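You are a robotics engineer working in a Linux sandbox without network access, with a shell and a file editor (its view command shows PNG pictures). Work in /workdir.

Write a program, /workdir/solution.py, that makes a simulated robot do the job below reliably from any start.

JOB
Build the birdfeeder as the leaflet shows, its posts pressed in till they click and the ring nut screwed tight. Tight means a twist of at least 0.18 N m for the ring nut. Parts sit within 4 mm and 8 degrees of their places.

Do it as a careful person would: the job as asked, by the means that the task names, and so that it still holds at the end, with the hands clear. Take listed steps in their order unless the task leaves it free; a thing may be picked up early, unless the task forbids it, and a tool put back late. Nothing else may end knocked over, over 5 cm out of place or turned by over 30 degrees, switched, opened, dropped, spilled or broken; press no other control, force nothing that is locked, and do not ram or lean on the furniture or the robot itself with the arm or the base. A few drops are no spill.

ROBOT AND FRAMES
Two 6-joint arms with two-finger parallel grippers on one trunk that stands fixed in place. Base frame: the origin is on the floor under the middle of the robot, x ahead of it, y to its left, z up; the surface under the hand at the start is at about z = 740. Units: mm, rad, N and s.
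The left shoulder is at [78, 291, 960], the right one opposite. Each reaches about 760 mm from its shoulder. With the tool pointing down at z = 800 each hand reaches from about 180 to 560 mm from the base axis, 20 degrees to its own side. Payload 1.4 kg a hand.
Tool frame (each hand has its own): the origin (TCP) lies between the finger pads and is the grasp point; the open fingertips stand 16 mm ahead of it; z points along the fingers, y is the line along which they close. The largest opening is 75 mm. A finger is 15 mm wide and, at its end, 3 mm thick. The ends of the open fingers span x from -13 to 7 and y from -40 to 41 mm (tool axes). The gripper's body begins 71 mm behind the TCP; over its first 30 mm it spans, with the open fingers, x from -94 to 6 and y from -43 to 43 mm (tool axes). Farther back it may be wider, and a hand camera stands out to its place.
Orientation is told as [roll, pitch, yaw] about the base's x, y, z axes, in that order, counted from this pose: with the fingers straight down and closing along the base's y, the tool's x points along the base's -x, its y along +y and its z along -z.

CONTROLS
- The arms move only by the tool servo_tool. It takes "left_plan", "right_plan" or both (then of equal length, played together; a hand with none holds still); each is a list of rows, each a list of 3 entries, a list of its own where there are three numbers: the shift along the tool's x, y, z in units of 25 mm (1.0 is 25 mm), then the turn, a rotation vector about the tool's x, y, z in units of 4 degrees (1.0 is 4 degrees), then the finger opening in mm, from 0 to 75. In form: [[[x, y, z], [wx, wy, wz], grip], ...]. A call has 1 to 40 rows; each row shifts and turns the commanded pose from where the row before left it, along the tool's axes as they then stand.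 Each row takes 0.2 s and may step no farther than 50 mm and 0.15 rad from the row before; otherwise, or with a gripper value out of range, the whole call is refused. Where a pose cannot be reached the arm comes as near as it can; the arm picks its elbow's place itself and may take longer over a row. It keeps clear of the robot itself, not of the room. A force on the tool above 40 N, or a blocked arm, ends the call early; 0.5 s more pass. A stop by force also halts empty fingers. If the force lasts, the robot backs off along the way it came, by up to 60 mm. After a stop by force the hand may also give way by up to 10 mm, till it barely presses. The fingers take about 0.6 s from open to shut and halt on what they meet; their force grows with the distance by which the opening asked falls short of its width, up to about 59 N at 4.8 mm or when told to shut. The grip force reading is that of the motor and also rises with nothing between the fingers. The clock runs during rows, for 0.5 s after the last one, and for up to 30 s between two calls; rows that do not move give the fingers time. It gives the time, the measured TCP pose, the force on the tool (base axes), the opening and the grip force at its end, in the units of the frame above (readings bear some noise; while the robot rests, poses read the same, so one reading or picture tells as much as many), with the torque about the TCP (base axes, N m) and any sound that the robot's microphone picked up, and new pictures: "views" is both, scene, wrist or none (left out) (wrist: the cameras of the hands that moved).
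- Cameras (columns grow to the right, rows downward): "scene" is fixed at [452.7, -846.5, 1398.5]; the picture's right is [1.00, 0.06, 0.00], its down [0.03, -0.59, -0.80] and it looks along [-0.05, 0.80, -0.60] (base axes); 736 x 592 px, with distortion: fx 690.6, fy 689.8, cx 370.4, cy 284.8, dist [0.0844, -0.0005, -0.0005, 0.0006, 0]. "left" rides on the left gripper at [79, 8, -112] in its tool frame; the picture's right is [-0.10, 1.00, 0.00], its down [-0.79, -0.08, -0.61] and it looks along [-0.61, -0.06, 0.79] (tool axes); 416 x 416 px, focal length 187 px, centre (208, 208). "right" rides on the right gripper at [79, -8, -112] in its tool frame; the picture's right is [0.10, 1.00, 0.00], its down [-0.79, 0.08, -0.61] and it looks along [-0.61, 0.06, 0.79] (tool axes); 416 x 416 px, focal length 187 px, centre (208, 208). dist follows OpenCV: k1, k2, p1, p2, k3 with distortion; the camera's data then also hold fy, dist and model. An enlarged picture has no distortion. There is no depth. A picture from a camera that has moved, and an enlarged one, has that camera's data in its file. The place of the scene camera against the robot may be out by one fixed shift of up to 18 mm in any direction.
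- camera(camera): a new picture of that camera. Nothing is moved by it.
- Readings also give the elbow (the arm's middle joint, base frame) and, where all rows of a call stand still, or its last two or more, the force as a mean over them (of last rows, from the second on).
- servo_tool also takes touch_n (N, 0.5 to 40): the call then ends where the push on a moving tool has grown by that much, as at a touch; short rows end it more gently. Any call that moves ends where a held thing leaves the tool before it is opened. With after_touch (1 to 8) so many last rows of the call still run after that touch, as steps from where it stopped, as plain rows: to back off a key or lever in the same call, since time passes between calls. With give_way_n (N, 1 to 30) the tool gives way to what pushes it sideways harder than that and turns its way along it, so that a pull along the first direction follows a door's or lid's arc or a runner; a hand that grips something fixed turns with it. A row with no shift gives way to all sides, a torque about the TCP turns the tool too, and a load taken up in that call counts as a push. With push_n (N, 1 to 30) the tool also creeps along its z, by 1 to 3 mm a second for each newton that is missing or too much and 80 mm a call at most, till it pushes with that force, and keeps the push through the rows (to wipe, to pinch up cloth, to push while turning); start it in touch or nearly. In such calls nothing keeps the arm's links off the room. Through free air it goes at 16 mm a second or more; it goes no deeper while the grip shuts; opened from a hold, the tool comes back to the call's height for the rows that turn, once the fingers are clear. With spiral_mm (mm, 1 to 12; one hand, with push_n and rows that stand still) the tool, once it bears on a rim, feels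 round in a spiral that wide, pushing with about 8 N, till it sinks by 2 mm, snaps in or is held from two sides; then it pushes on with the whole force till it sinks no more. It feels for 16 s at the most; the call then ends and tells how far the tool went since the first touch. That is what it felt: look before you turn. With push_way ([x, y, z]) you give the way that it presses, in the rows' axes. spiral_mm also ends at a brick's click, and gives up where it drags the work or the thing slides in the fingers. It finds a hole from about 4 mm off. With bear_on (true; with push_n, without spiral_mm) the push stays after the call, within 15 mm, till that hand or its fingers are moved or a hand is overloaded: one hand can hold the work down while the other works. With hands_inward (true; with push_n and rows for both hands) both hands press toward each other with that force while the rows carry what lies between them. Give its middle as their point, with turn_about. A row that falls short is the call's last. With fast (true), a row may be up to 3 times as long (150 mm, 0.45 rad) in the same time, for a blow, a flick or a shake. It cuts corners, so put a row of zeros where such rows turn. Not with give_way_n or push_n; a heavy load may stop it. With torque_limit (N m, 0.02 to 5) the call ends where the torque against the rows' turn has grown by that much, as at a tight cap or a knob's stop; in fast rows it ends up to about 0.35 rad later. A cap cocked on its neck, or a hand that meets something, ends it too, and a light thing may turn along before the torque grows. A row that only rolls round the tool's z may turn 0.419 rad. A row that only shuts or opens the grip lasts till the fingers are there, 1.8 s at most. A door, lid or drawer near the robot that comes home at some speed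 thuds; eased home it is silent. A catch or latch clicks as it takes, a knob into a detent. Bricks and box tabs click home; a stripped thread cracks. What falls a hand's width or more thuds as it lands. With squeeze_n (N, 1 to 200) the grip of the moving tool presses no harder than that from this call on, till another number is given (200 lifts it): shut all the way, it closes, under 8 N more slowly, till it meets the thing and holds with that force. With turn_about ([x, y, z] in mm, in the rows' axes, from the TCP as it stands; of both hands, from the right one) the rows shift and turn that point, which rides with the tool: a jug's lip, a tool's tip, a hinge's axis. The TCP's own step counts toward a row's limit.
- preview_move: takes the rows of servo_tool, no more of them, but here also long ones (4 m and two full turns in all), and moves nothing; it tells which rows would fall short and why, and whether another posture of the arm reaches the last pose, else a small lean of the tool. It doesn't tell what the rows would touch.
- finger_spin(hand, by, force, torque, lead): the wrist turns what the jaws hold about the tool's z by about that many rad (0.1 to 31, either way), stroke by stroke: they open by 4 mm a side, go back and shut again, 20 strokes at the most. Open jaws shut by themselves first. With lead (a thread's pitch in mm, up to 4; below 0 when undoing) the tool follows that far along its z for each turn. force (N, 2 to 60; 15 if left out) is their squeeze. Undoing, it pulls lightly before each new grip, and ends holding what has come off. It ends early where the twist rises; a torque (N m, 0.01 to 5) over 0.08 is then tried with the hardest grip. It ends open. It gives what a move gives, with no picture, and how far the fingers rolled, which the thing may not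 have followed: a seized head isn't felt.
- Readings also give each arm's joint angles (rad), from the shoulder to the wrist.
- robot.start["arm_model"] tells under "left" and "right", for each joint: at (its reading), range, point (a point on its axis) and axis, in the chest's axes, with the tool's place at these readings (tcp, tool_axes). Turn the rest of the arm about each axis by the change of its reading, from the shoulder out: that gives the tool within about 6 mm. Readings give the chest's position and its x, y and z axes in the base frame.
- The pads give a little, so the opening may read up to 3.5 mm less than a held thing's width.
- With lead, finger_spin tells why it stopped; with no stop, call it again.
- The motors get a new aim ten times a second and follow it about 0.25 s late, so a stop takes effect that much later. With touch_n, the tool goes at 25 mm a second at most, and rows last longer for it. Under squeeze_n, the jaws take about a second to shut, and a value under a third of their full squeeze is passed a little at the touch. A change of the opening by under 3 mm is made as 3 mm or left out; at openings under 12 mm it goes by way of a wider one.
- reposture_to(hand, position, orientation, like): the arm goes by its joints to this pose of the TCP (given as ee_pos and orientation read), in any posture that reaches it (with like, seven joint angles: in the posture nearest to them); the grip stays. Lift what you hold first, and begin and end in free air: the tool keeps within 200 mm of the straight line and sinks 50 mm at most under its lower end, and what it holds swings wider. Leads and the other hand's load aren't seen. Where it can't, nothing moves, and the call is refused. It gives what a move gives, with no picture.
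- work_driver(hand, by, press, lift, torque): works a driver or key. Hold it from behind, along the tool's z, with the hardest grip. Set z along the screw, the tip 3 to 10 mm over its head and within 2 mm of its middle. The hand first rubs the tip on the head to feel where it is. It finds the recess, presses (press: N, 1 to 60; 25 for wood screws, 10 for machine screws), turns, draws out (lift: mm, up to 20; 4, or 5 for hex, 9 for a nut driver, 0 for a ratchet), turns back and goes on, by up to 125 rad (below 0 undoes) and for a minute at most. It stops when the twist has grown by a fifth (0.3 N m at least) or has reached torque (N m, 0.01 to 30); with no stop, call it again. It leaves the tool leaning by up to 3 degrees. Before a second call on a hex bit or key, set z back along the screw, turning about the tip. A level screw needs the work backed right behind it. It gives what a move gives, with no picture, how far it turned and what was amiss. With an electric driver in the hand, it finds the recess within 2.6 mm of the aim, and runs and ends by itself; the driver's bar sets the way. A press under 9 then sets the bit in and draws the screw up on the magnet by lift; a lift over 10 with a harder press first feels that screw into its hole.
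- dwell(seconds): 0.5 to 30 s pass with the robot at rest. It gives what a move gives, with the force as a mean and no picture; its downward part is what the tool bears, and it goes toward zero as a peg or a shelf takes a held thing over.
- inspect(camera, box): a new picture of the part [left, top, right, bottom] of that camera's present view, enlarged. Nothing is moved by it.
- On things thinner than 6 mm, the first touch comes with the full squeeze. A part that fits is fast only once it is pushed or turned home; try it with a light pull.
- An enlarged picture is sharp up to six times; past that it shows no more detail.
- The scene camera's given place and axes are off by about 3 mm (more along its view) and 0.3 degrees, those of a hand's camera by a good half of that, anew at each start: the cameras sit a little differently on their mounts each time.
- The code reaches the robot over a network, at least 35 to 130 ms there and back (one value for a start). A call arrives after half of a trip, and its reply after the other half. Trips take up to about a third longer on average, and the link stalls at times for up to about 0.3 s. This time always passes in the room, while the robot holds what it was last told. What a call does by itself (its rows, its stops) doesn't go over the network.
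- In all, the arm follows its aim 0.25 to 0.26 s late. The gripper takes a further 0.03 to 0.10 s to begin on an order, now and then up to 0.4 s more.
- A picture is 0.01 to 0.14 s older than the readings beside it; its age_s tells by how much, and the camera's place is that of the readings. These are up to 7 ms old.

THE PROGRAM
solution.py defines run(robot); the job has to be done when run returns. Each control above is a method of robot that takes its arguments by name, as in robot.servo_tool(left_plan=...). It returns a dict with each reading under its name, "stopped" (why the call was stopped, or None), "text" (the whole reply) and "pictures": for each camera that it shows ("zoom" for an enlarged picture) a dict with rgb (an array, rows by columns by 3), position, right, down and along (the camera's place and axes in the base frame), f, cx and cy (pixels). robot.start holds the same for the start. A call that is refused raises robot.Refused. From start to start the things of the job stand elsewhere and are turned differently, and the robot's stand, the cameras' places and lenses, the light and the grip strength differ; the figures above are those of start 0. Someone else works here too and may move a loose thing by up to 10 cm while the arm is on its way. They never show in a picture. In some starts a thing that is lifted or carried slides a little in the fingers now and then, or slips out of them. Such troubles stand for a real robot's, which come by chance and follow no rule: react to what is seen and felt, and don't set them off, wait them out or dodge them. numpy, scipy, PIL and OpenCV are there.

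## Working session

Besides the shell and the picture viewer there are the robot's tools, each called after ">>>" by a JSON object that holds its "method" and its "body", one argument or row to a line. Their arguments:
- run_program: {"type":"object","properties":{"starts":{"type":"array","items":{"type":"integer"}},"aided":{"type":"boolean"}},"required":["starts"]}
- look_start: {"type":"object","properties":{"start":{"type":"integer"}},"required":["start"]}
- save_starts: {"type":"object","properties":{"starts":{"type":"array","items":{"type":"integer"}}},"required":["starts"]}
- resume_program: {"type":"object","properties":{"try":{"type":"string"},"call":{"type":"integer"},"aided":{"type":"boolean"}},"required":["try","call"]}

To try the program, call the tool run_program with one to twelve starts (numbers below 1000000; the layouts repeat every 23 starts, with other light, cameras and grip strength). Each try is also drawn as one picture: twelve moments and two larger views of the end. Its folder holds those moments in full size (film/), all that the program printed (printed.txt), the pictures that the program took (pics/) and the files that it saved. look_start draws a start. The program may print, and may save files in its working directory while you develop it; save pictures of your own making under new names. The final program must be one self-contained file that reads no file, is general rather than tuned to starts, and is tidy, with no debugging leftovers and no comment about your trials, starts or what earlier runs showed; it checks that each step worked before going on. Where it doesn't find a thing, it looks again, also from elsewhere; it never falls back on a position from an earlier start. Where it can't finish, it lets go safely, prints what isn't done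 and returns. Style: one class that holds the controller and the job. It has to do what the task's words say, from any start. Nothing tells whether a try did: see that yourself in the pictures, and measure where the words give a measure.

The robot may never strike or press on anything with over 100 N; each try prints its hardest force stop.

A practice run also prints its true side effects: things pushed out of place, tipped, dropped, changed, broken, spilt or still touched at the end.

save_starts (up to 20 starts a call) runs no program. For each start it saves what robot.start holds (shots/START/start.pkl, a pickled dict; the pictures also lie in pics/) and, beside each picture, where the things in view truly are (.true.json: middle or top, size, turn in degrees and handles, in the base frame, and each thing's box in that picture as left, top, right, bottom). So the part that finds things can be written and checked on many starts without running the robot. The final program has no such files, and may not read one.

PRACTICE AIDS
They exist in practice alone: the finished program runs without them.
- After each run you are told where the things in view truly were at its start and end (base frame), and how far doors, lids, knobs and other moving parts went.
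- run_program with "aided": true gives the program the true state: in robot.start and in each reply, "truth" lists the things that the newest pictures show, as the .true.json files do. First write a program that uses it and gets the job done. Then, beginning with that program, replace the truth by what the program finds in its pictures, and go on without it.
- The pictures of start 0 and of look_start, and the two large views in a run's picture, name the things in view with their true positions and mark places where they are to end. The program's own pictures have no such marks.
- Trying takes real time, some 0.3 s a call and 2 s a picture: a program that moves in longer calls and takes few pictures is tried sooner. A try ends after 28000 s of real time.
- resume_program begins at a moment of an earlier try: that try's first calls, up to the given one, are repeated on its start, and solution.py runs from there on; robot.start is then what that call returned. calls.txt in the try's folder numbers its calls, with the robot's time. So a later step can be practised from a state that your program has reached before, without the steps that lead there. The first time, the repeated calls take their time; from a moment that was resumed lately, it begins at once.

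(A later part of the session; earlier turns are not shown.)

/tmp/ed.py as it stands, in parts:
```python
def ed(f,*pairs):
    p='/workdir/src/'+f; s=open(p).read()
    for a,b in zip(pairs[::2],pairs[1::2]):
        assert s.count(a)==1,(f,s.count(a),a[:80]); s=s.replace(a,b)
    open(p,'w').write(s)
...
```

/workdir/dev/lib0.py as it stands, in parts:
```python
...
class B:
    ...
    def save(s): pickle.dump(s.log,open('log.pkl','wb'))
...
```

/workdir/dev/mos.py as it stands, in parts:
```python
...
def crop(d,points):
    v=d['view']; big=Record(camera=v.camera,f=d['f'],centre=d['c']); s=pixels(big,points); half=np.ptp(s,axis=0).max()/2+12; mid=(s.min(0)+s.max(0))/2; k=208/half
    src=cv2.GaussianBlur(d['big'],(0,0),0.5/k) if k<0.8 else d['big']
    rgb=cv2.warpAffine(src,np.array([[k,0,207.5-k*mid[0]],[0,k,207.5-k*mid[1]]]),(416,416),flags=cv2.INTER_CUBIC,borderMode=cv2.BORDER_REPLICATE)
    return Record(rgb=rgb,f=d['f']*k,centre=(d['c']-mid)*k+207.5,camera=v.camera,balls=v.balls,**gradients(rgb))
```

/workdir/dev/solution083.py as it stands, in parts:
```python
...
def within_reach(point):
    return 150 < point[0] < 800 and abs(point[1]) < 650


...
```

View /workdir/pics/end083.png

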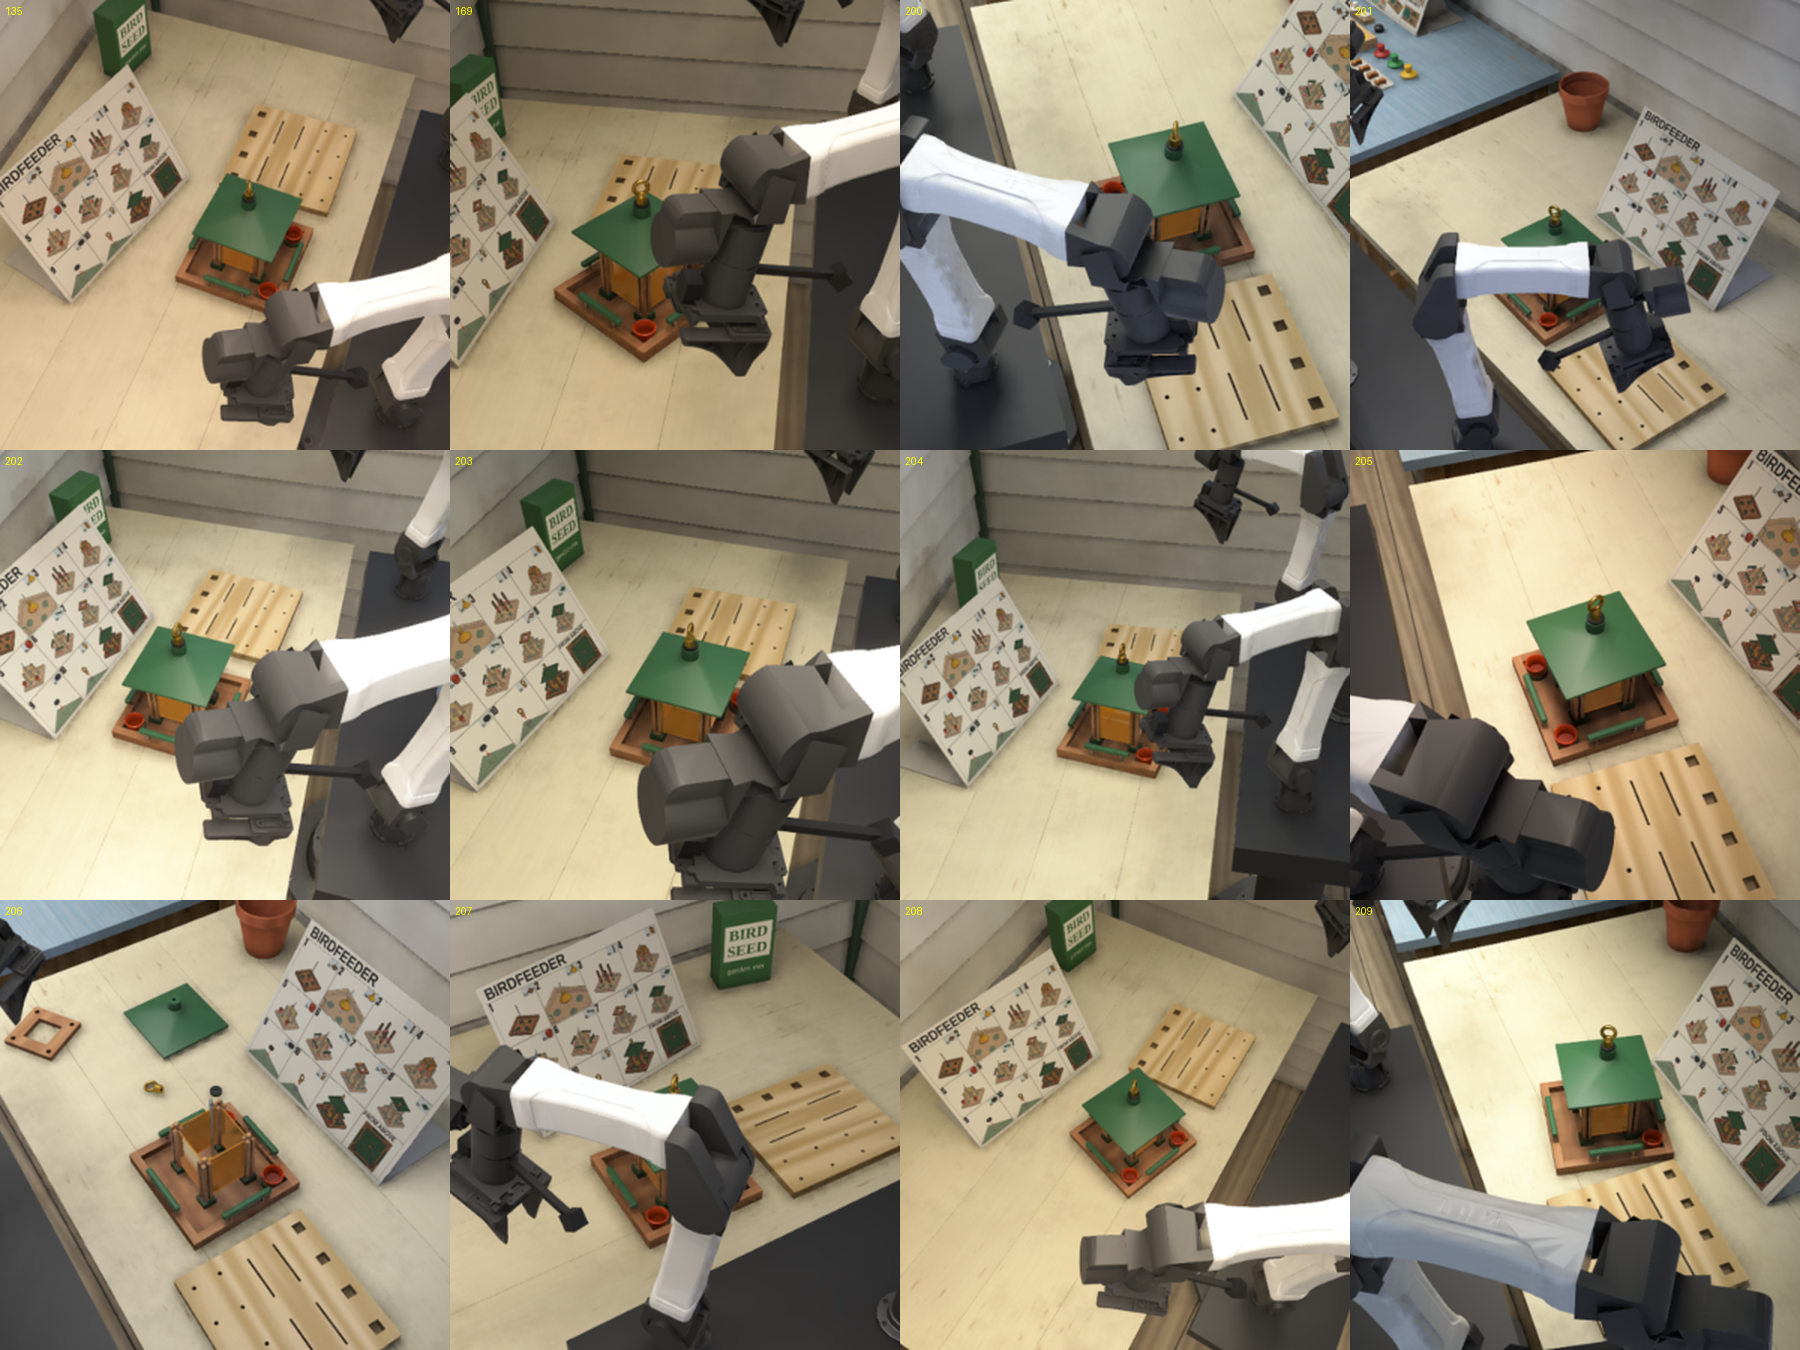

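View /workdir/runs/083_start206/film.png

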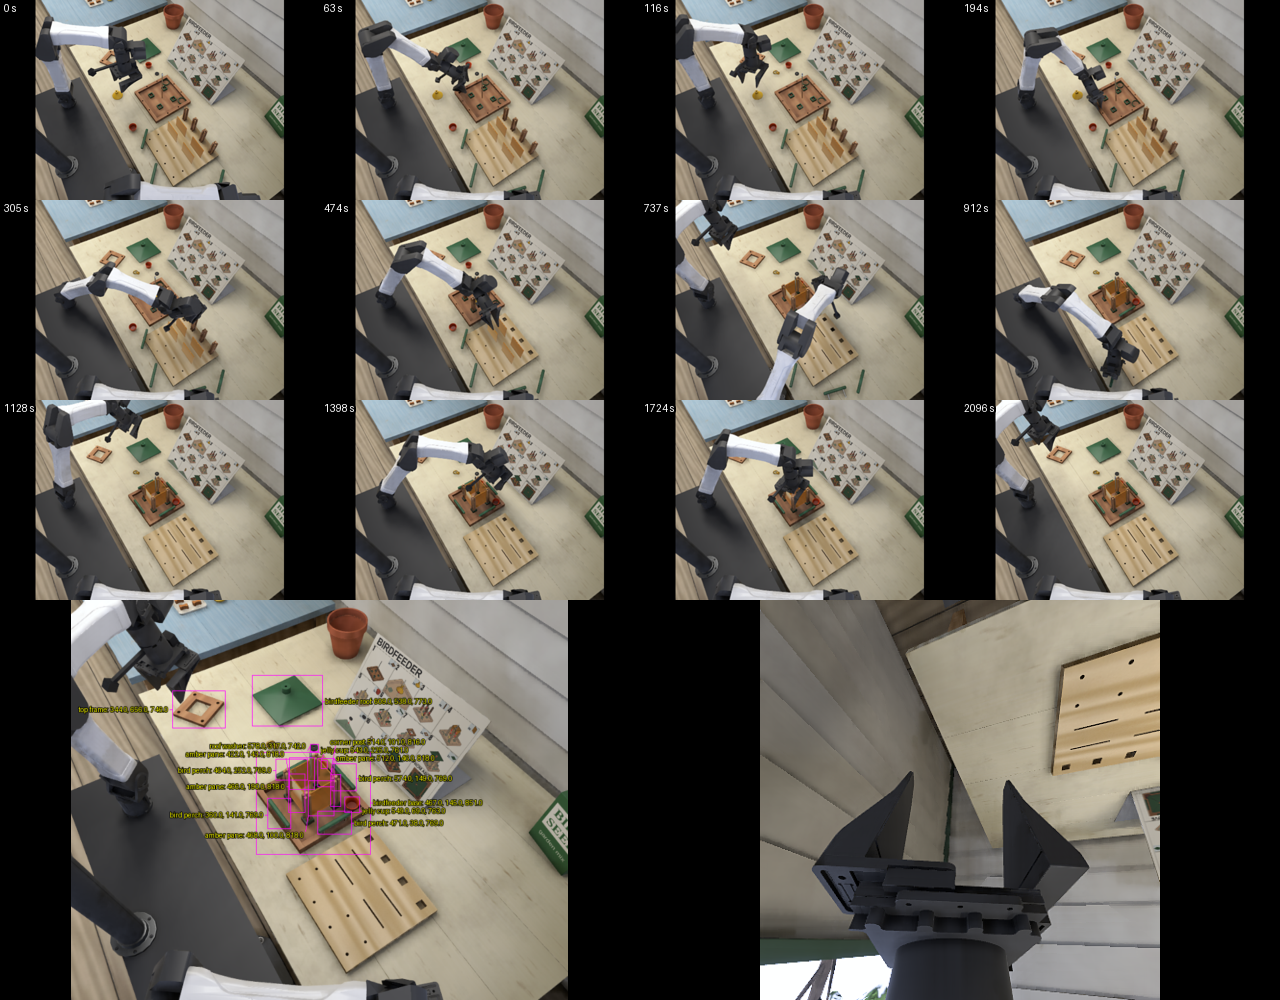

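View /workdir/runs/083_start208/film.png

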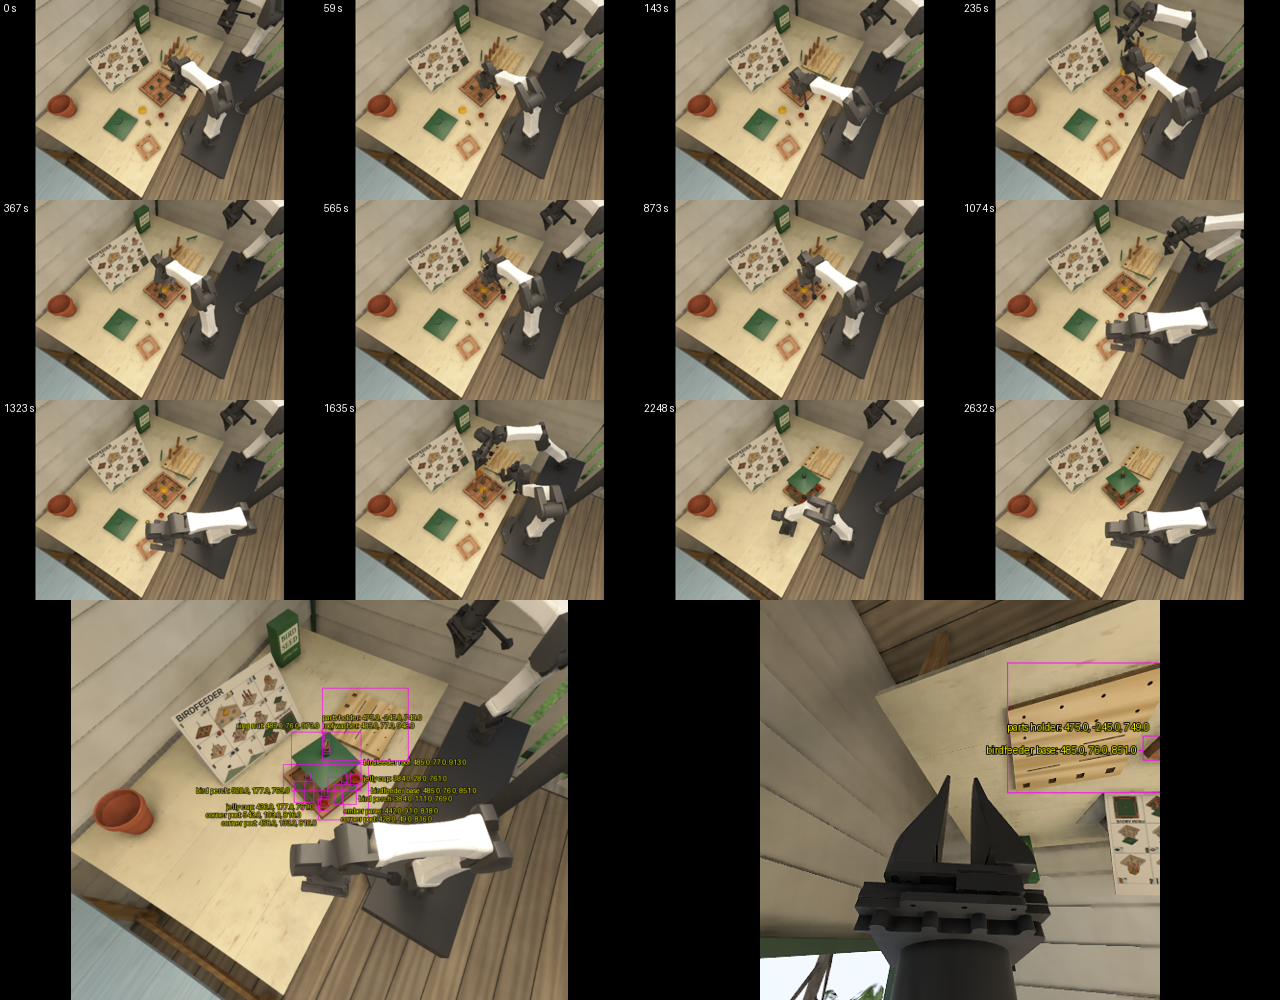

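```bash
cd /workdir; python3 - <<'EOF'
exec(open('/workdir/dev/ed.py').read())
ed('b_models.py','abs(point[1]) < 650','abs(point[1]) < 700')
EOF
./build.sh; diff solution.py dev/solution083.py; python3 -c "import solution"; grep -n "within_reach" solution.py; cp solution.py dev/solution084.py
```

```text
2424 solution.py
483c483
<     return 150 < point[0] < 800 and abs(point[1]) < 700
---
>     return 150 < point[0] < 800 and abs(point[1]) < 650
482:def within_reach(point):
1422:        if not (likely and apart and within_reach(middle) and found.count > len(shape.edges) / 4):
1437:                if kind in self.missing() and options[0].score > 0.25 and within_reach(middle) and near:
```

>>> {"method": "run_program", "body": {
  "starts": [206,210,211,212]
}}

```text
start 206: the program ran to its end; ended at 1547 s after 946 calls; force stops 0; side effects: none; picture: runs/084_start206/film.png
truly, at the start (base frame, mm): birdfeeder base middle [506.0, 143.0, 851.0], turned 91.0 degrees; seed cone middle [301.0, 299.0, 761.0], turned 76.0 degrees; amber pane middle [473.0, -83.0, 798.0], turned -90.0 degrees; bird perch middle [244.0, -199.0, 761.0], turned 45.0 degrees; amber pane middle [473.0, -207.0, 798.0], turned -90.0 degrees; bird perch middle [363.0, -357.0, 746.0], turned -16.0 degrees; amber pane middle [421.0, -83.0, 798.0], turned -90.0 degrees; bird perch middle [294.0, -30.0, 761.0], turned -134.0 degrees; amber pane middle [421.0, -207.0, 798.0], turned -90.0 degrees; bird perch middle [477.0, -374.0, 761.0], turned -146.0 degrees; jelly cup middle [564.0, 395.0, 753.0], turned -159.0 degrees; jelly cup middle [277.0, 64.0, 753.0], turned -108.0 degrees; top frame middle [398.0, 572.0, 746.0], turned 31.0 degrees; birdfeeder roof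 middle [609.0, 538.0, 773.0], turned 3.0 degrees; roof washer middle [578.0, 317.0, 742.0], turned 106.0 degrees; corner post middle [530.0, -40.0, 812.0], turned -90.0 degrees
truly, at the end (base frame, mm): birdfeeder base middle [477.0, 152.0, 851.0], turned 82.0 degrees; amber pane middle [483.0, 197.0, 818.0], turned -8.0 degrees; bird perch middle [372.0, 166.0, 769.0], turned 82.0 degrees; amber pane middle [433.0, 158.0, 818.0], turned -98.0 degrees; bird perch middle [492.0, 258.0, 769.0], turned -8.0 degrees; amber pane middle [522.0, 146.0, 818.0], turned -98.0 degrees; bird perch middle [584.0, 138.0, 769.0], turned -98.0 degrees; amber pane middle [472.0, 108.0, 818.0], turned 172.0 degrees; bird perch middle [463.0, 46.0, 769.0], turned 172.0 degrees; jelly cup middle [545.0, 63.0, 761.0], turned 109.0 degrees; birdfeeder roof middle [478.0, 152.0, 913.0], turned -8.0 degrees; roof washer middle [478.0, 152.0, 948.0], turned 144.0 degrees; corner post middle [516.0, 102.0, 816.0], turned -7.0 degrees; corner post middle [528.0, 191.0, 816.0], turned 172.0 degrees; corner post middle [427.0, 114.0, 816.0], turned -98.0 degrees; corner post middle [439.0, 203.0, 816.0], turned -98.0 degrees
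The birdfeeder is built.

start 210: the program ran to its end; ended at 1617 s after 1035 calls; force stops 0; side effects: none; picture: runs/084_start210/film.png
truly, at the start (base frame, mm): birdfeeder base middle [440.0, 4.0, 851.0], turned 178.0 degrees; seed cone middle [614.0, 95.0, 761.0], turned -104.0 degrees; amber pane middle [473.0, -233.0, 798.0], turned -90.0 degrees; amber pane middle [473.0, -357.0, 798.0], turned -90.0 degrees; bird perch middle [617.0, -455.0, 761.0], turned 180.0 degrees; amber pane middle [421.0, -233.0, 798.0], turned -90.0 degrees; bird perch middle [442.0, -510.0, 761.0], turned 17.0 degrees; amber pane middle [421.0, -357.0, 798.0], turned -90.0 degrees; bird perch middle [275.0, -488.0, 761.0], turned 140.0 degrees; jelly cup middle [609.0, -74.0, 753.0], turned 143.0 degrees; jelly cup middle [298.0, 194.0, 753.0], turned 105.0 degrees; top frame middle [311.0, 375.0, 746.0], turned 95.0 degrees; birdfeeder roof middle [607.0, 387.0, 773.0], turned 65.0 degrees; roof washer middle [372.0, 216.0, 742.0], turned 47.0 degrees; corner post middle [530.0, -190.0, 812.0], turned -90.0 degrees; corner post middle [530.0, -260.0, 812.0], turned -90.0 degrees
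truly, at the end (base frame, mm): birdfeeder base middle [443.0, 2.0, 851.0], turned 176.0 degrees; seed cone middle [444.0, 2.0, 769.0], turned -179.0 degrees; amber pane middle [399.0, 5.0, 818.0], turned -94.0 degrees; bird perch middle [337.0, 10.0, 769.0], turned 86.0 degrees; amber pane middle [440.0, -43.0, 818.0], turned -4.0 degrees; bird perch middle [451.0, 109.0, 769.0], turned 176.0 degrees; amber pane middle [488.0, -1.0, 818.0], turned -94.0 degrees; bird perch middle [551.0, -6.0, 769.0], turned 86.0 degrees; amber pane middle [446.0, 47.0, 818.0], turned -4.0 degrees; bird perch middle [435.0, -105.0, 769.0], turned 176.0 degrees; jelly cup middle [370.0, 86.0, 761.0], turned 52.0 degrees; jelly cup middle [527.0, 75.0, 761.0], turned 101.0 degrees; birdfeeder roof middle [443.0, 1.0, 913.0], turned -6.0 degrees; roof washer middle [443.0, 1.0, 948.0], turned 56.0 degrees; corner post middle [395.0, -40.0, 816.0], turned -94.0 degrees; corner post middle [485.0, -46.0, 816.0], turned -4.0 degrees
The birdfeeder is built.

start 211: the program ran to its end; ended at 1581 s after 984 calls; force stops 0; side effects: none; picture: runs/084_start211/film.png
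truly, at the start (base frame, mm): birdfeeder base middle [453.0, 140.0, 851.0], turned -83.0 degrees; seed cone middle [557.0, 351.0, 761.0], turned -43.0 degrees; amber pane middle [423.0, -83.0, 798.0], turned -90.0 degrees; bird perch middle [211.0, -45.0, 761.0], turned -50.0 degrees; amber pane middle [423.0, -207.0, 798.0], turned -90.0 degrees; bird perch middle [207.0, -197.0, 761.0], turned 93.0 degrees; amber pane middle [371.0, -83.0, 798.0], turned -90.0 degrees; bird perch middle [259.0, 170.0, 761.0], turned -116.0 degrees; amber pane middle [371.0, -207.0, 798.0], turned -90.0 degrees; bird perch middle [335.0, -327.0, 761.0], turned -20.0 degrees; jelly cup middle [187.0, 223.0, 753.0], turned -131.0 degrees; jelly cup middle [233.0, 65.0, 753.0], turned -65.0 degrees; top frame middle [332.0, 550.0, 746.0], turned -47.0 degrees; birdfeeder roof middle [571.0, 543.0, 773.0], turned -156.0 degrees; roof washer middle [358.0, 323.0, 742.0], turned 63.0 degrees; corner post middle [480.0, -40.0, 812.0], turned -90.0 degrees
truly, at the end (base frame, mm): birdfeeder base middle [455.0, 138.0, 851.0], turned -84.0 degrees; amber pane middle [449.0, 183.0, 818.0], turned 7.0 degrees; bird perch middle [442.0, 244.0, 769.0], turned 6.0 degrees; amber pane middle [410.0, 132.0, 818.0], turned -84.0 degrees; bird perch middle [348.0, 125.0, 769.0], turned 96.0 degrees; bird perch middle [561.0, 150.0, 769.0], turned -83.0 degrees; amber pane middle [459.0, 93.0, 818.0], turned -174.0 degrees; bird perch middle [466.0, 31.0, 769.0], turned 7.0 degrees; jelly cup middle [368.0, 206.0, 761.0], turned -78.0 degrees; jelly cup middle [386.0, 50.0, 761.0], turned -120.0 degrees; birdfeeder roof middle [456.0, 138.0, 913.0], turned -174.0 degrees; roof washer middle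 [455.0, 138.0, 948.0], turned -25.0 degrees; corner post middle [495.0, 188.0, 816.0], turned -173.0 degrees; corner post middle [405.0, 178.0, 816.0], turned -173.0 degrees; corner post middle [415.0, 88.0, 816.0], turned -83.0 degrees; corner post middle [505.0, 98.0, 816.0], turned 6.0 degrees
The birdfeeder is built.

start 212: the program ran to its end; ended at 1584 s after 987 calls; force stops 0; side effects: none; picture: runs/084_start212/film.png
truly, at the start (base frame, mm): birdfeeder base middle [430.0, 62.0, 851.0], turned 95.0 degrees; seed cone middle [621.0, 207.0, 761.0], turned -121.0 degrees; amber pane middle [480.0, -178.0, 798.0], turned -91.0 degrees; bird perch middle [607.0, 53.0, 761.0], turned 102.0 degrees; amber pane middle [478.0, -302.0, 798.0], turned -91.0 degrees; bird perch middle [629.0, -185.0, 761.0], turned -95.0 degrees; amber pane middle [428.0, -178.0, 798.0], turned -91.0 degrees; bird perch middle [331.0, -108.0, 761.0], turned 28.0 degrees; amber pane middle [426.0, -302.0, 798.0], turned -91.0 degrees; bird perch middle [398.0, -402.0, 761.0], turned -5.0 degrees; jelly cup middle [643.0, -36.0, 753.0], turned -176.0 degrees; jelly cup middle [463.0, 251.0, 753.0], turned 58.0 degrees; top frame middle [395.0, 468.0, 746.0], turned -90.0 degrees; birdfeeder roof middle [685.0, 387.0, 773.0], turned 56.0 degrees; roof washer middle [269.0, 102.0, 742.0], turned 79.0 degrees; corner post middle [538.0, -136.0, 812.0], turned -91.0 degrees
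truly, at the end (base frame, mm): birdfeeder base middle [433.0, 61.0, 851.0], turned 94.0 degrees; seed cone middle [433.0, 61.0, 769.0], turned -145.0 degrees; amber pane middle [430.0, 106.0, 818.0], turned 4.0 degrees; bird perch middle [426.0, 167.0, 769.0], turned -176.0 degrees; amber pane middle [389.0, 57.0, 818.0], turned -86.0 degrees; bird perch middle [327.0, 53.0, 769.0], turned -86.0 degrees; amber pane middle [478.0, 64.0, 818.0], turned -86.0 degrees; bird perch middle [541.0, 69.0, 769.0], turned -86.0 degrees; amber pane middle [437.0, 16.0, 818.0], turned -176.0 degrees; bird perch middle [442.0, -46.0, 769.0], turned 4.0 degrees; jelly cup middle [506.0, 146.0, 761.0], turned 114.0 degrees; jelly cup middle [518.0, -13.0, 761.0], turned -162.0 degrees; birdfeeder roof middle [434.0, 60.0, 913.0], turned 2.0 degrees; roof washer middle [434.0, 60.0, 948.0], turned 142.0 degrees; corner post middle [475.0, 109.0, 816.0], turned -176.0 degrees; corner post middle [392.0, 13.0, 816.0], turned -85.0 degrees
The birdfeeder is built.
```

```bash
cd /workdir; cmp solution.py runs/084_start210/solution.py && echo same; python3 - <<'EOF'
import numpy as np, glob
from PIL import Image, ImageDraw
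E={206:((477,152,82),[(545,63)]),210:((443,2,176),[(370,86),(527,75)]),211:((455,138,-84),[(368,206),(386,50)]),212:((433,61,94),[(506,146),(518,-13)])}
for k,((x,y,a),C) in E.items():
    a=np.radians(a); R=np.array([[np.cos(a),np.sin(a)],[-np.sin(a),np.cos(a)]])
    print(k,[(R@(np.array(c)-(x,y))).round().tolist() for c in C])
ds=sorted(glob.glob('runs/084_*'))
W=Image.new('RGB',(4*450,2*450))
items=[(d[-3:]+' end',sorted(glob.glob(d+'/film/*'))[-1]) for d in ds]+[('206 '+f.split('/')[-1],f) for f in np.array(sorted(glob.glob('runs/084_start206/film/*')))[[0,4,6,7]]]
for i,(t,f) in enumerate(items):
    im=Image.open(f).convert('RGB').crop((160,20,460,320)).resize((450,450),Image.LANCZOS)
    ImageDraw.Draw(im).text((5,5),t,fill=(255,255,0)); W.paste(im,((i%4)*450,(i//4)*450))
W.save('pics/end084.png')
runs=['083_start201','083_start203','083_start207','083_start208','083_start209','084_start206']
W=Image.new('RGB',(7*280,6*280))
for r,d in enumerate(runs):
    fs=sorted(glob.glob('runs/%s/pics/*.png'%d),key=lambda f:int(f.split('/')[-1].split('_')[0]))
    fs=fs[-130:]
    sc=[]
    for f in fs:
        a=np.asarray(Image.open(f).convert('RGB').resize((208,208)),float)+6
        red=(a[...,0]/a[...,1]>2.6)&(a[...,0]>70)&(a[...,1]/a[...,2]<1.9); gr=(a[...,1]/a[...,0]>1.2)
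        sc.append(red.sum()>40 and gr.sum()>200)
    g=[f for f,s in zip(fs,sc) if s]
    for c,k in enumerate(np.linspace(len(g)*0.35,len(g)-1,7).astype(int)):
        im=Image.open(g[k]).convert('RGB').resize((280,280),Image.LANCZOS)
        ImageDraw.Draw(im).text((3,3),d[-3:]+' '+g[k].split('/')[-1],fill=(255,255,0)); W.paste(im,(c*280,r*280))
W.save('pics/a.png')
EOF
grep -n "open(\|pickle\|imwrite\|\.save(\|truth" solution.py; grep -n "print(" solution.py
```

```text
same
206 [[-79.0, -80.0]]
210 [[79.0, -79.0], [-79.0, -79.0]]
211 [[-77.0, -79.0], [80.0, -78.0]]
212 [[80.0, -79.0], [-80.0, -80.0]]
2391:                print('Setback: %s.' % trouble)
2420:        print('Not done: %s.' % '; '.join(self.flaws) if self.flaws else 'The birdfeeder is built.')
```

View /workdir/pics/end084.png

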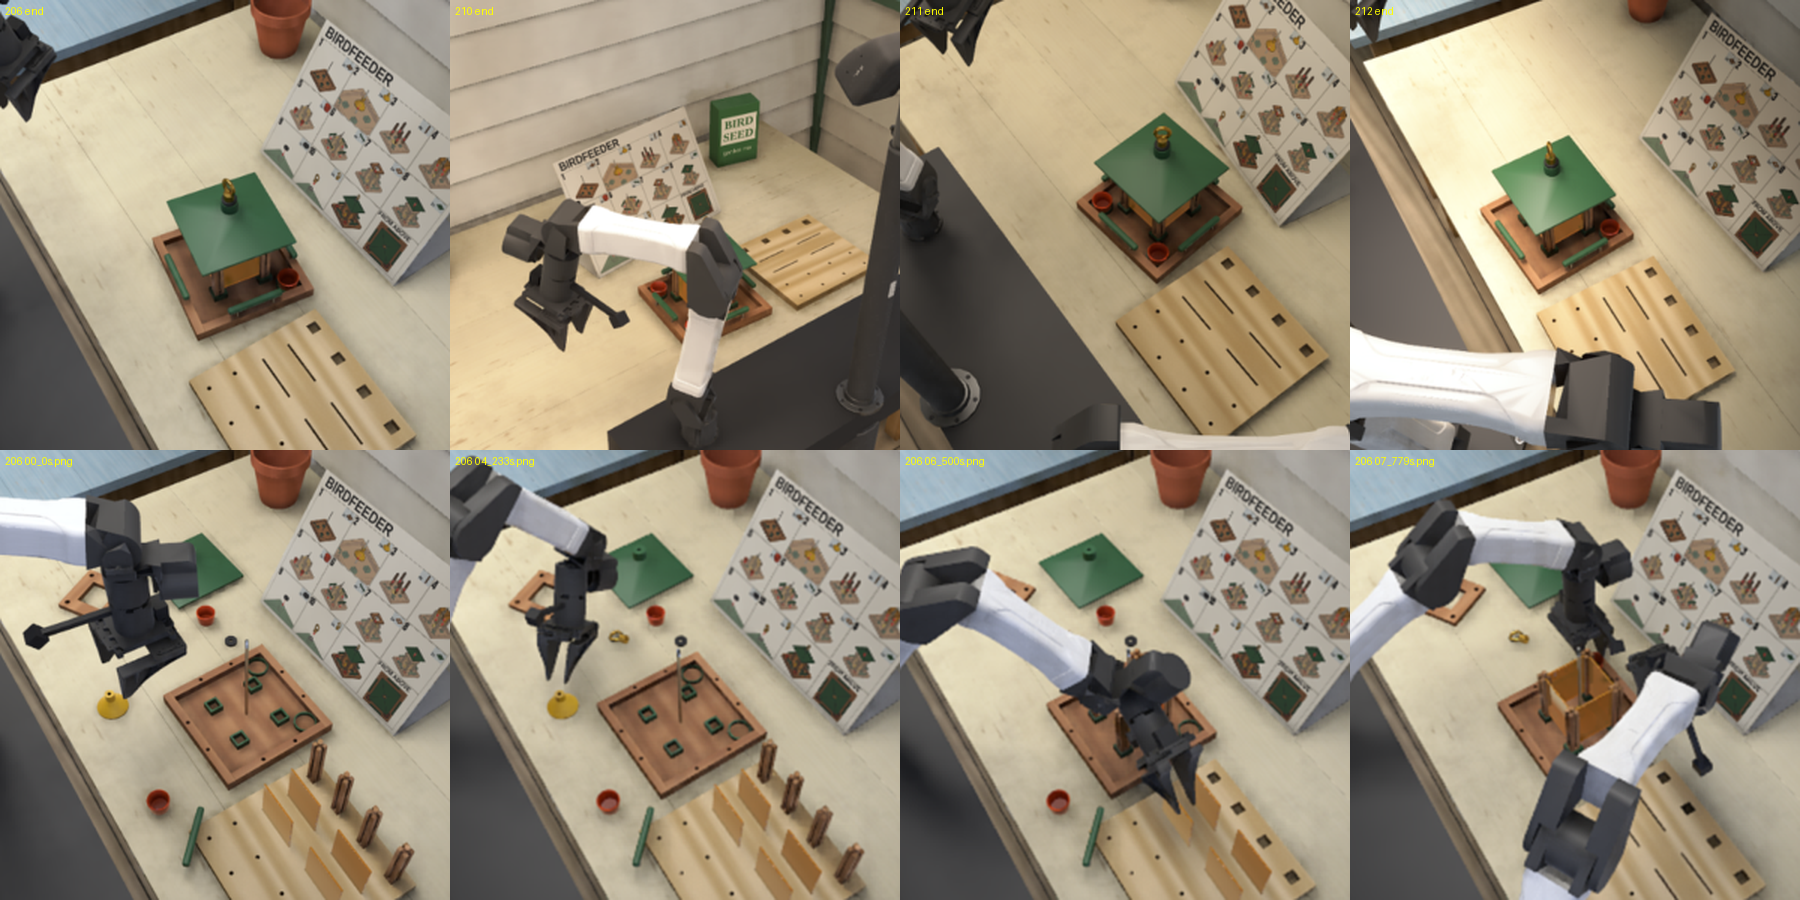

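View /workdir/pics/a.png

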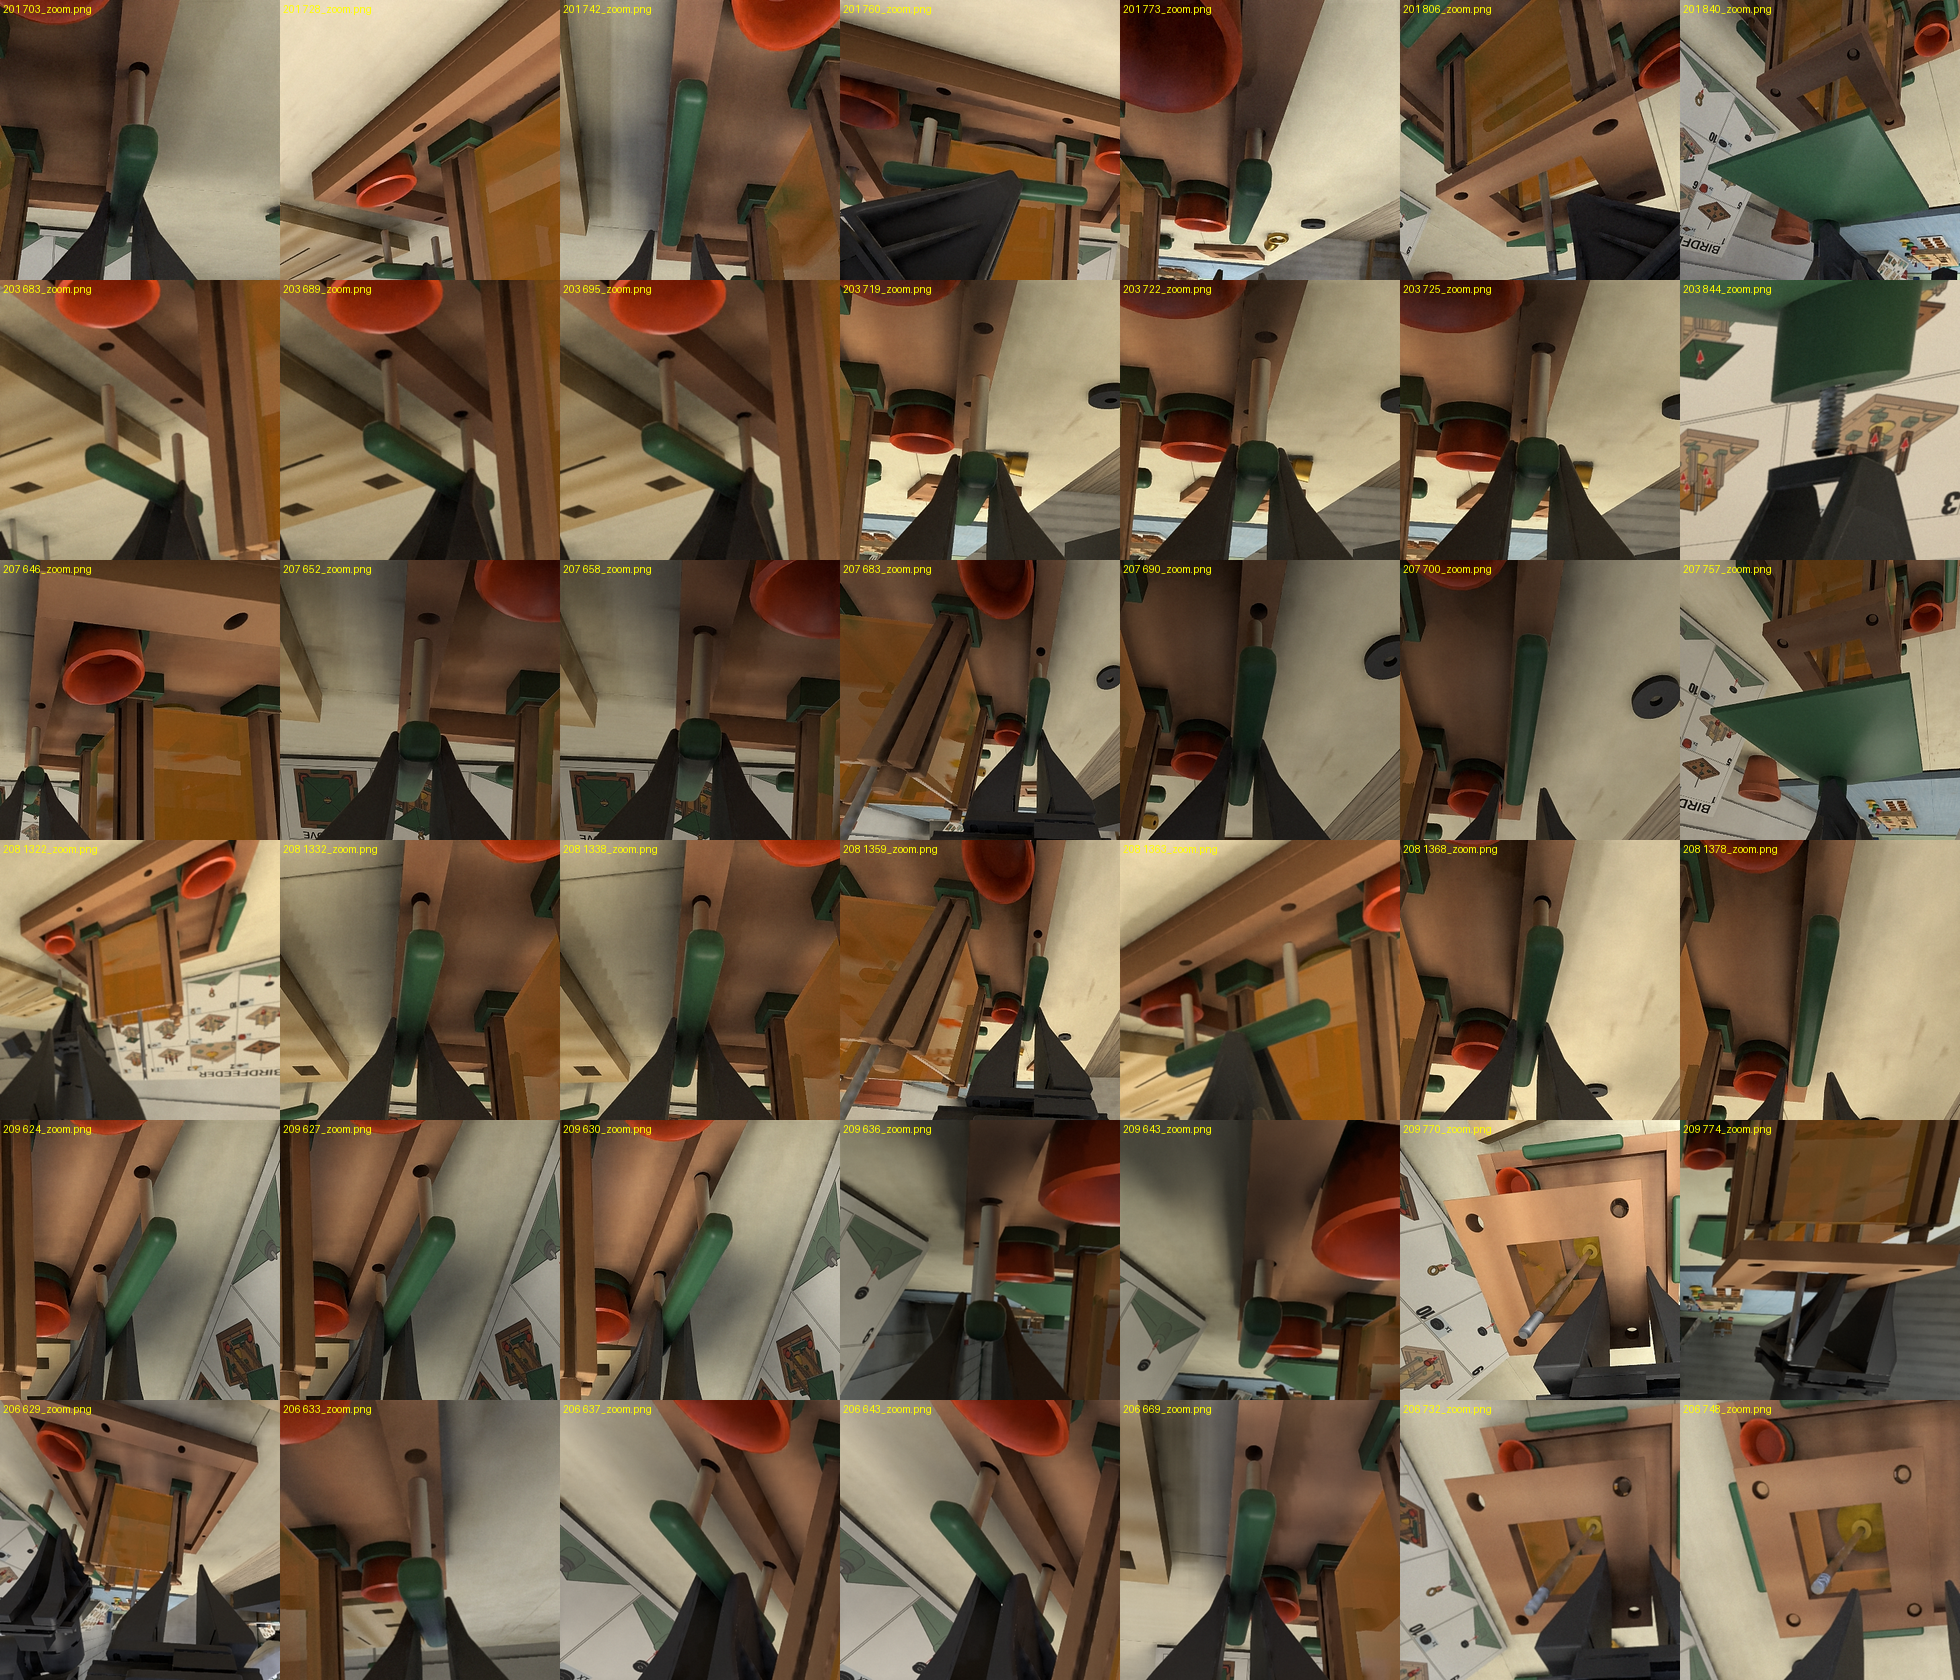

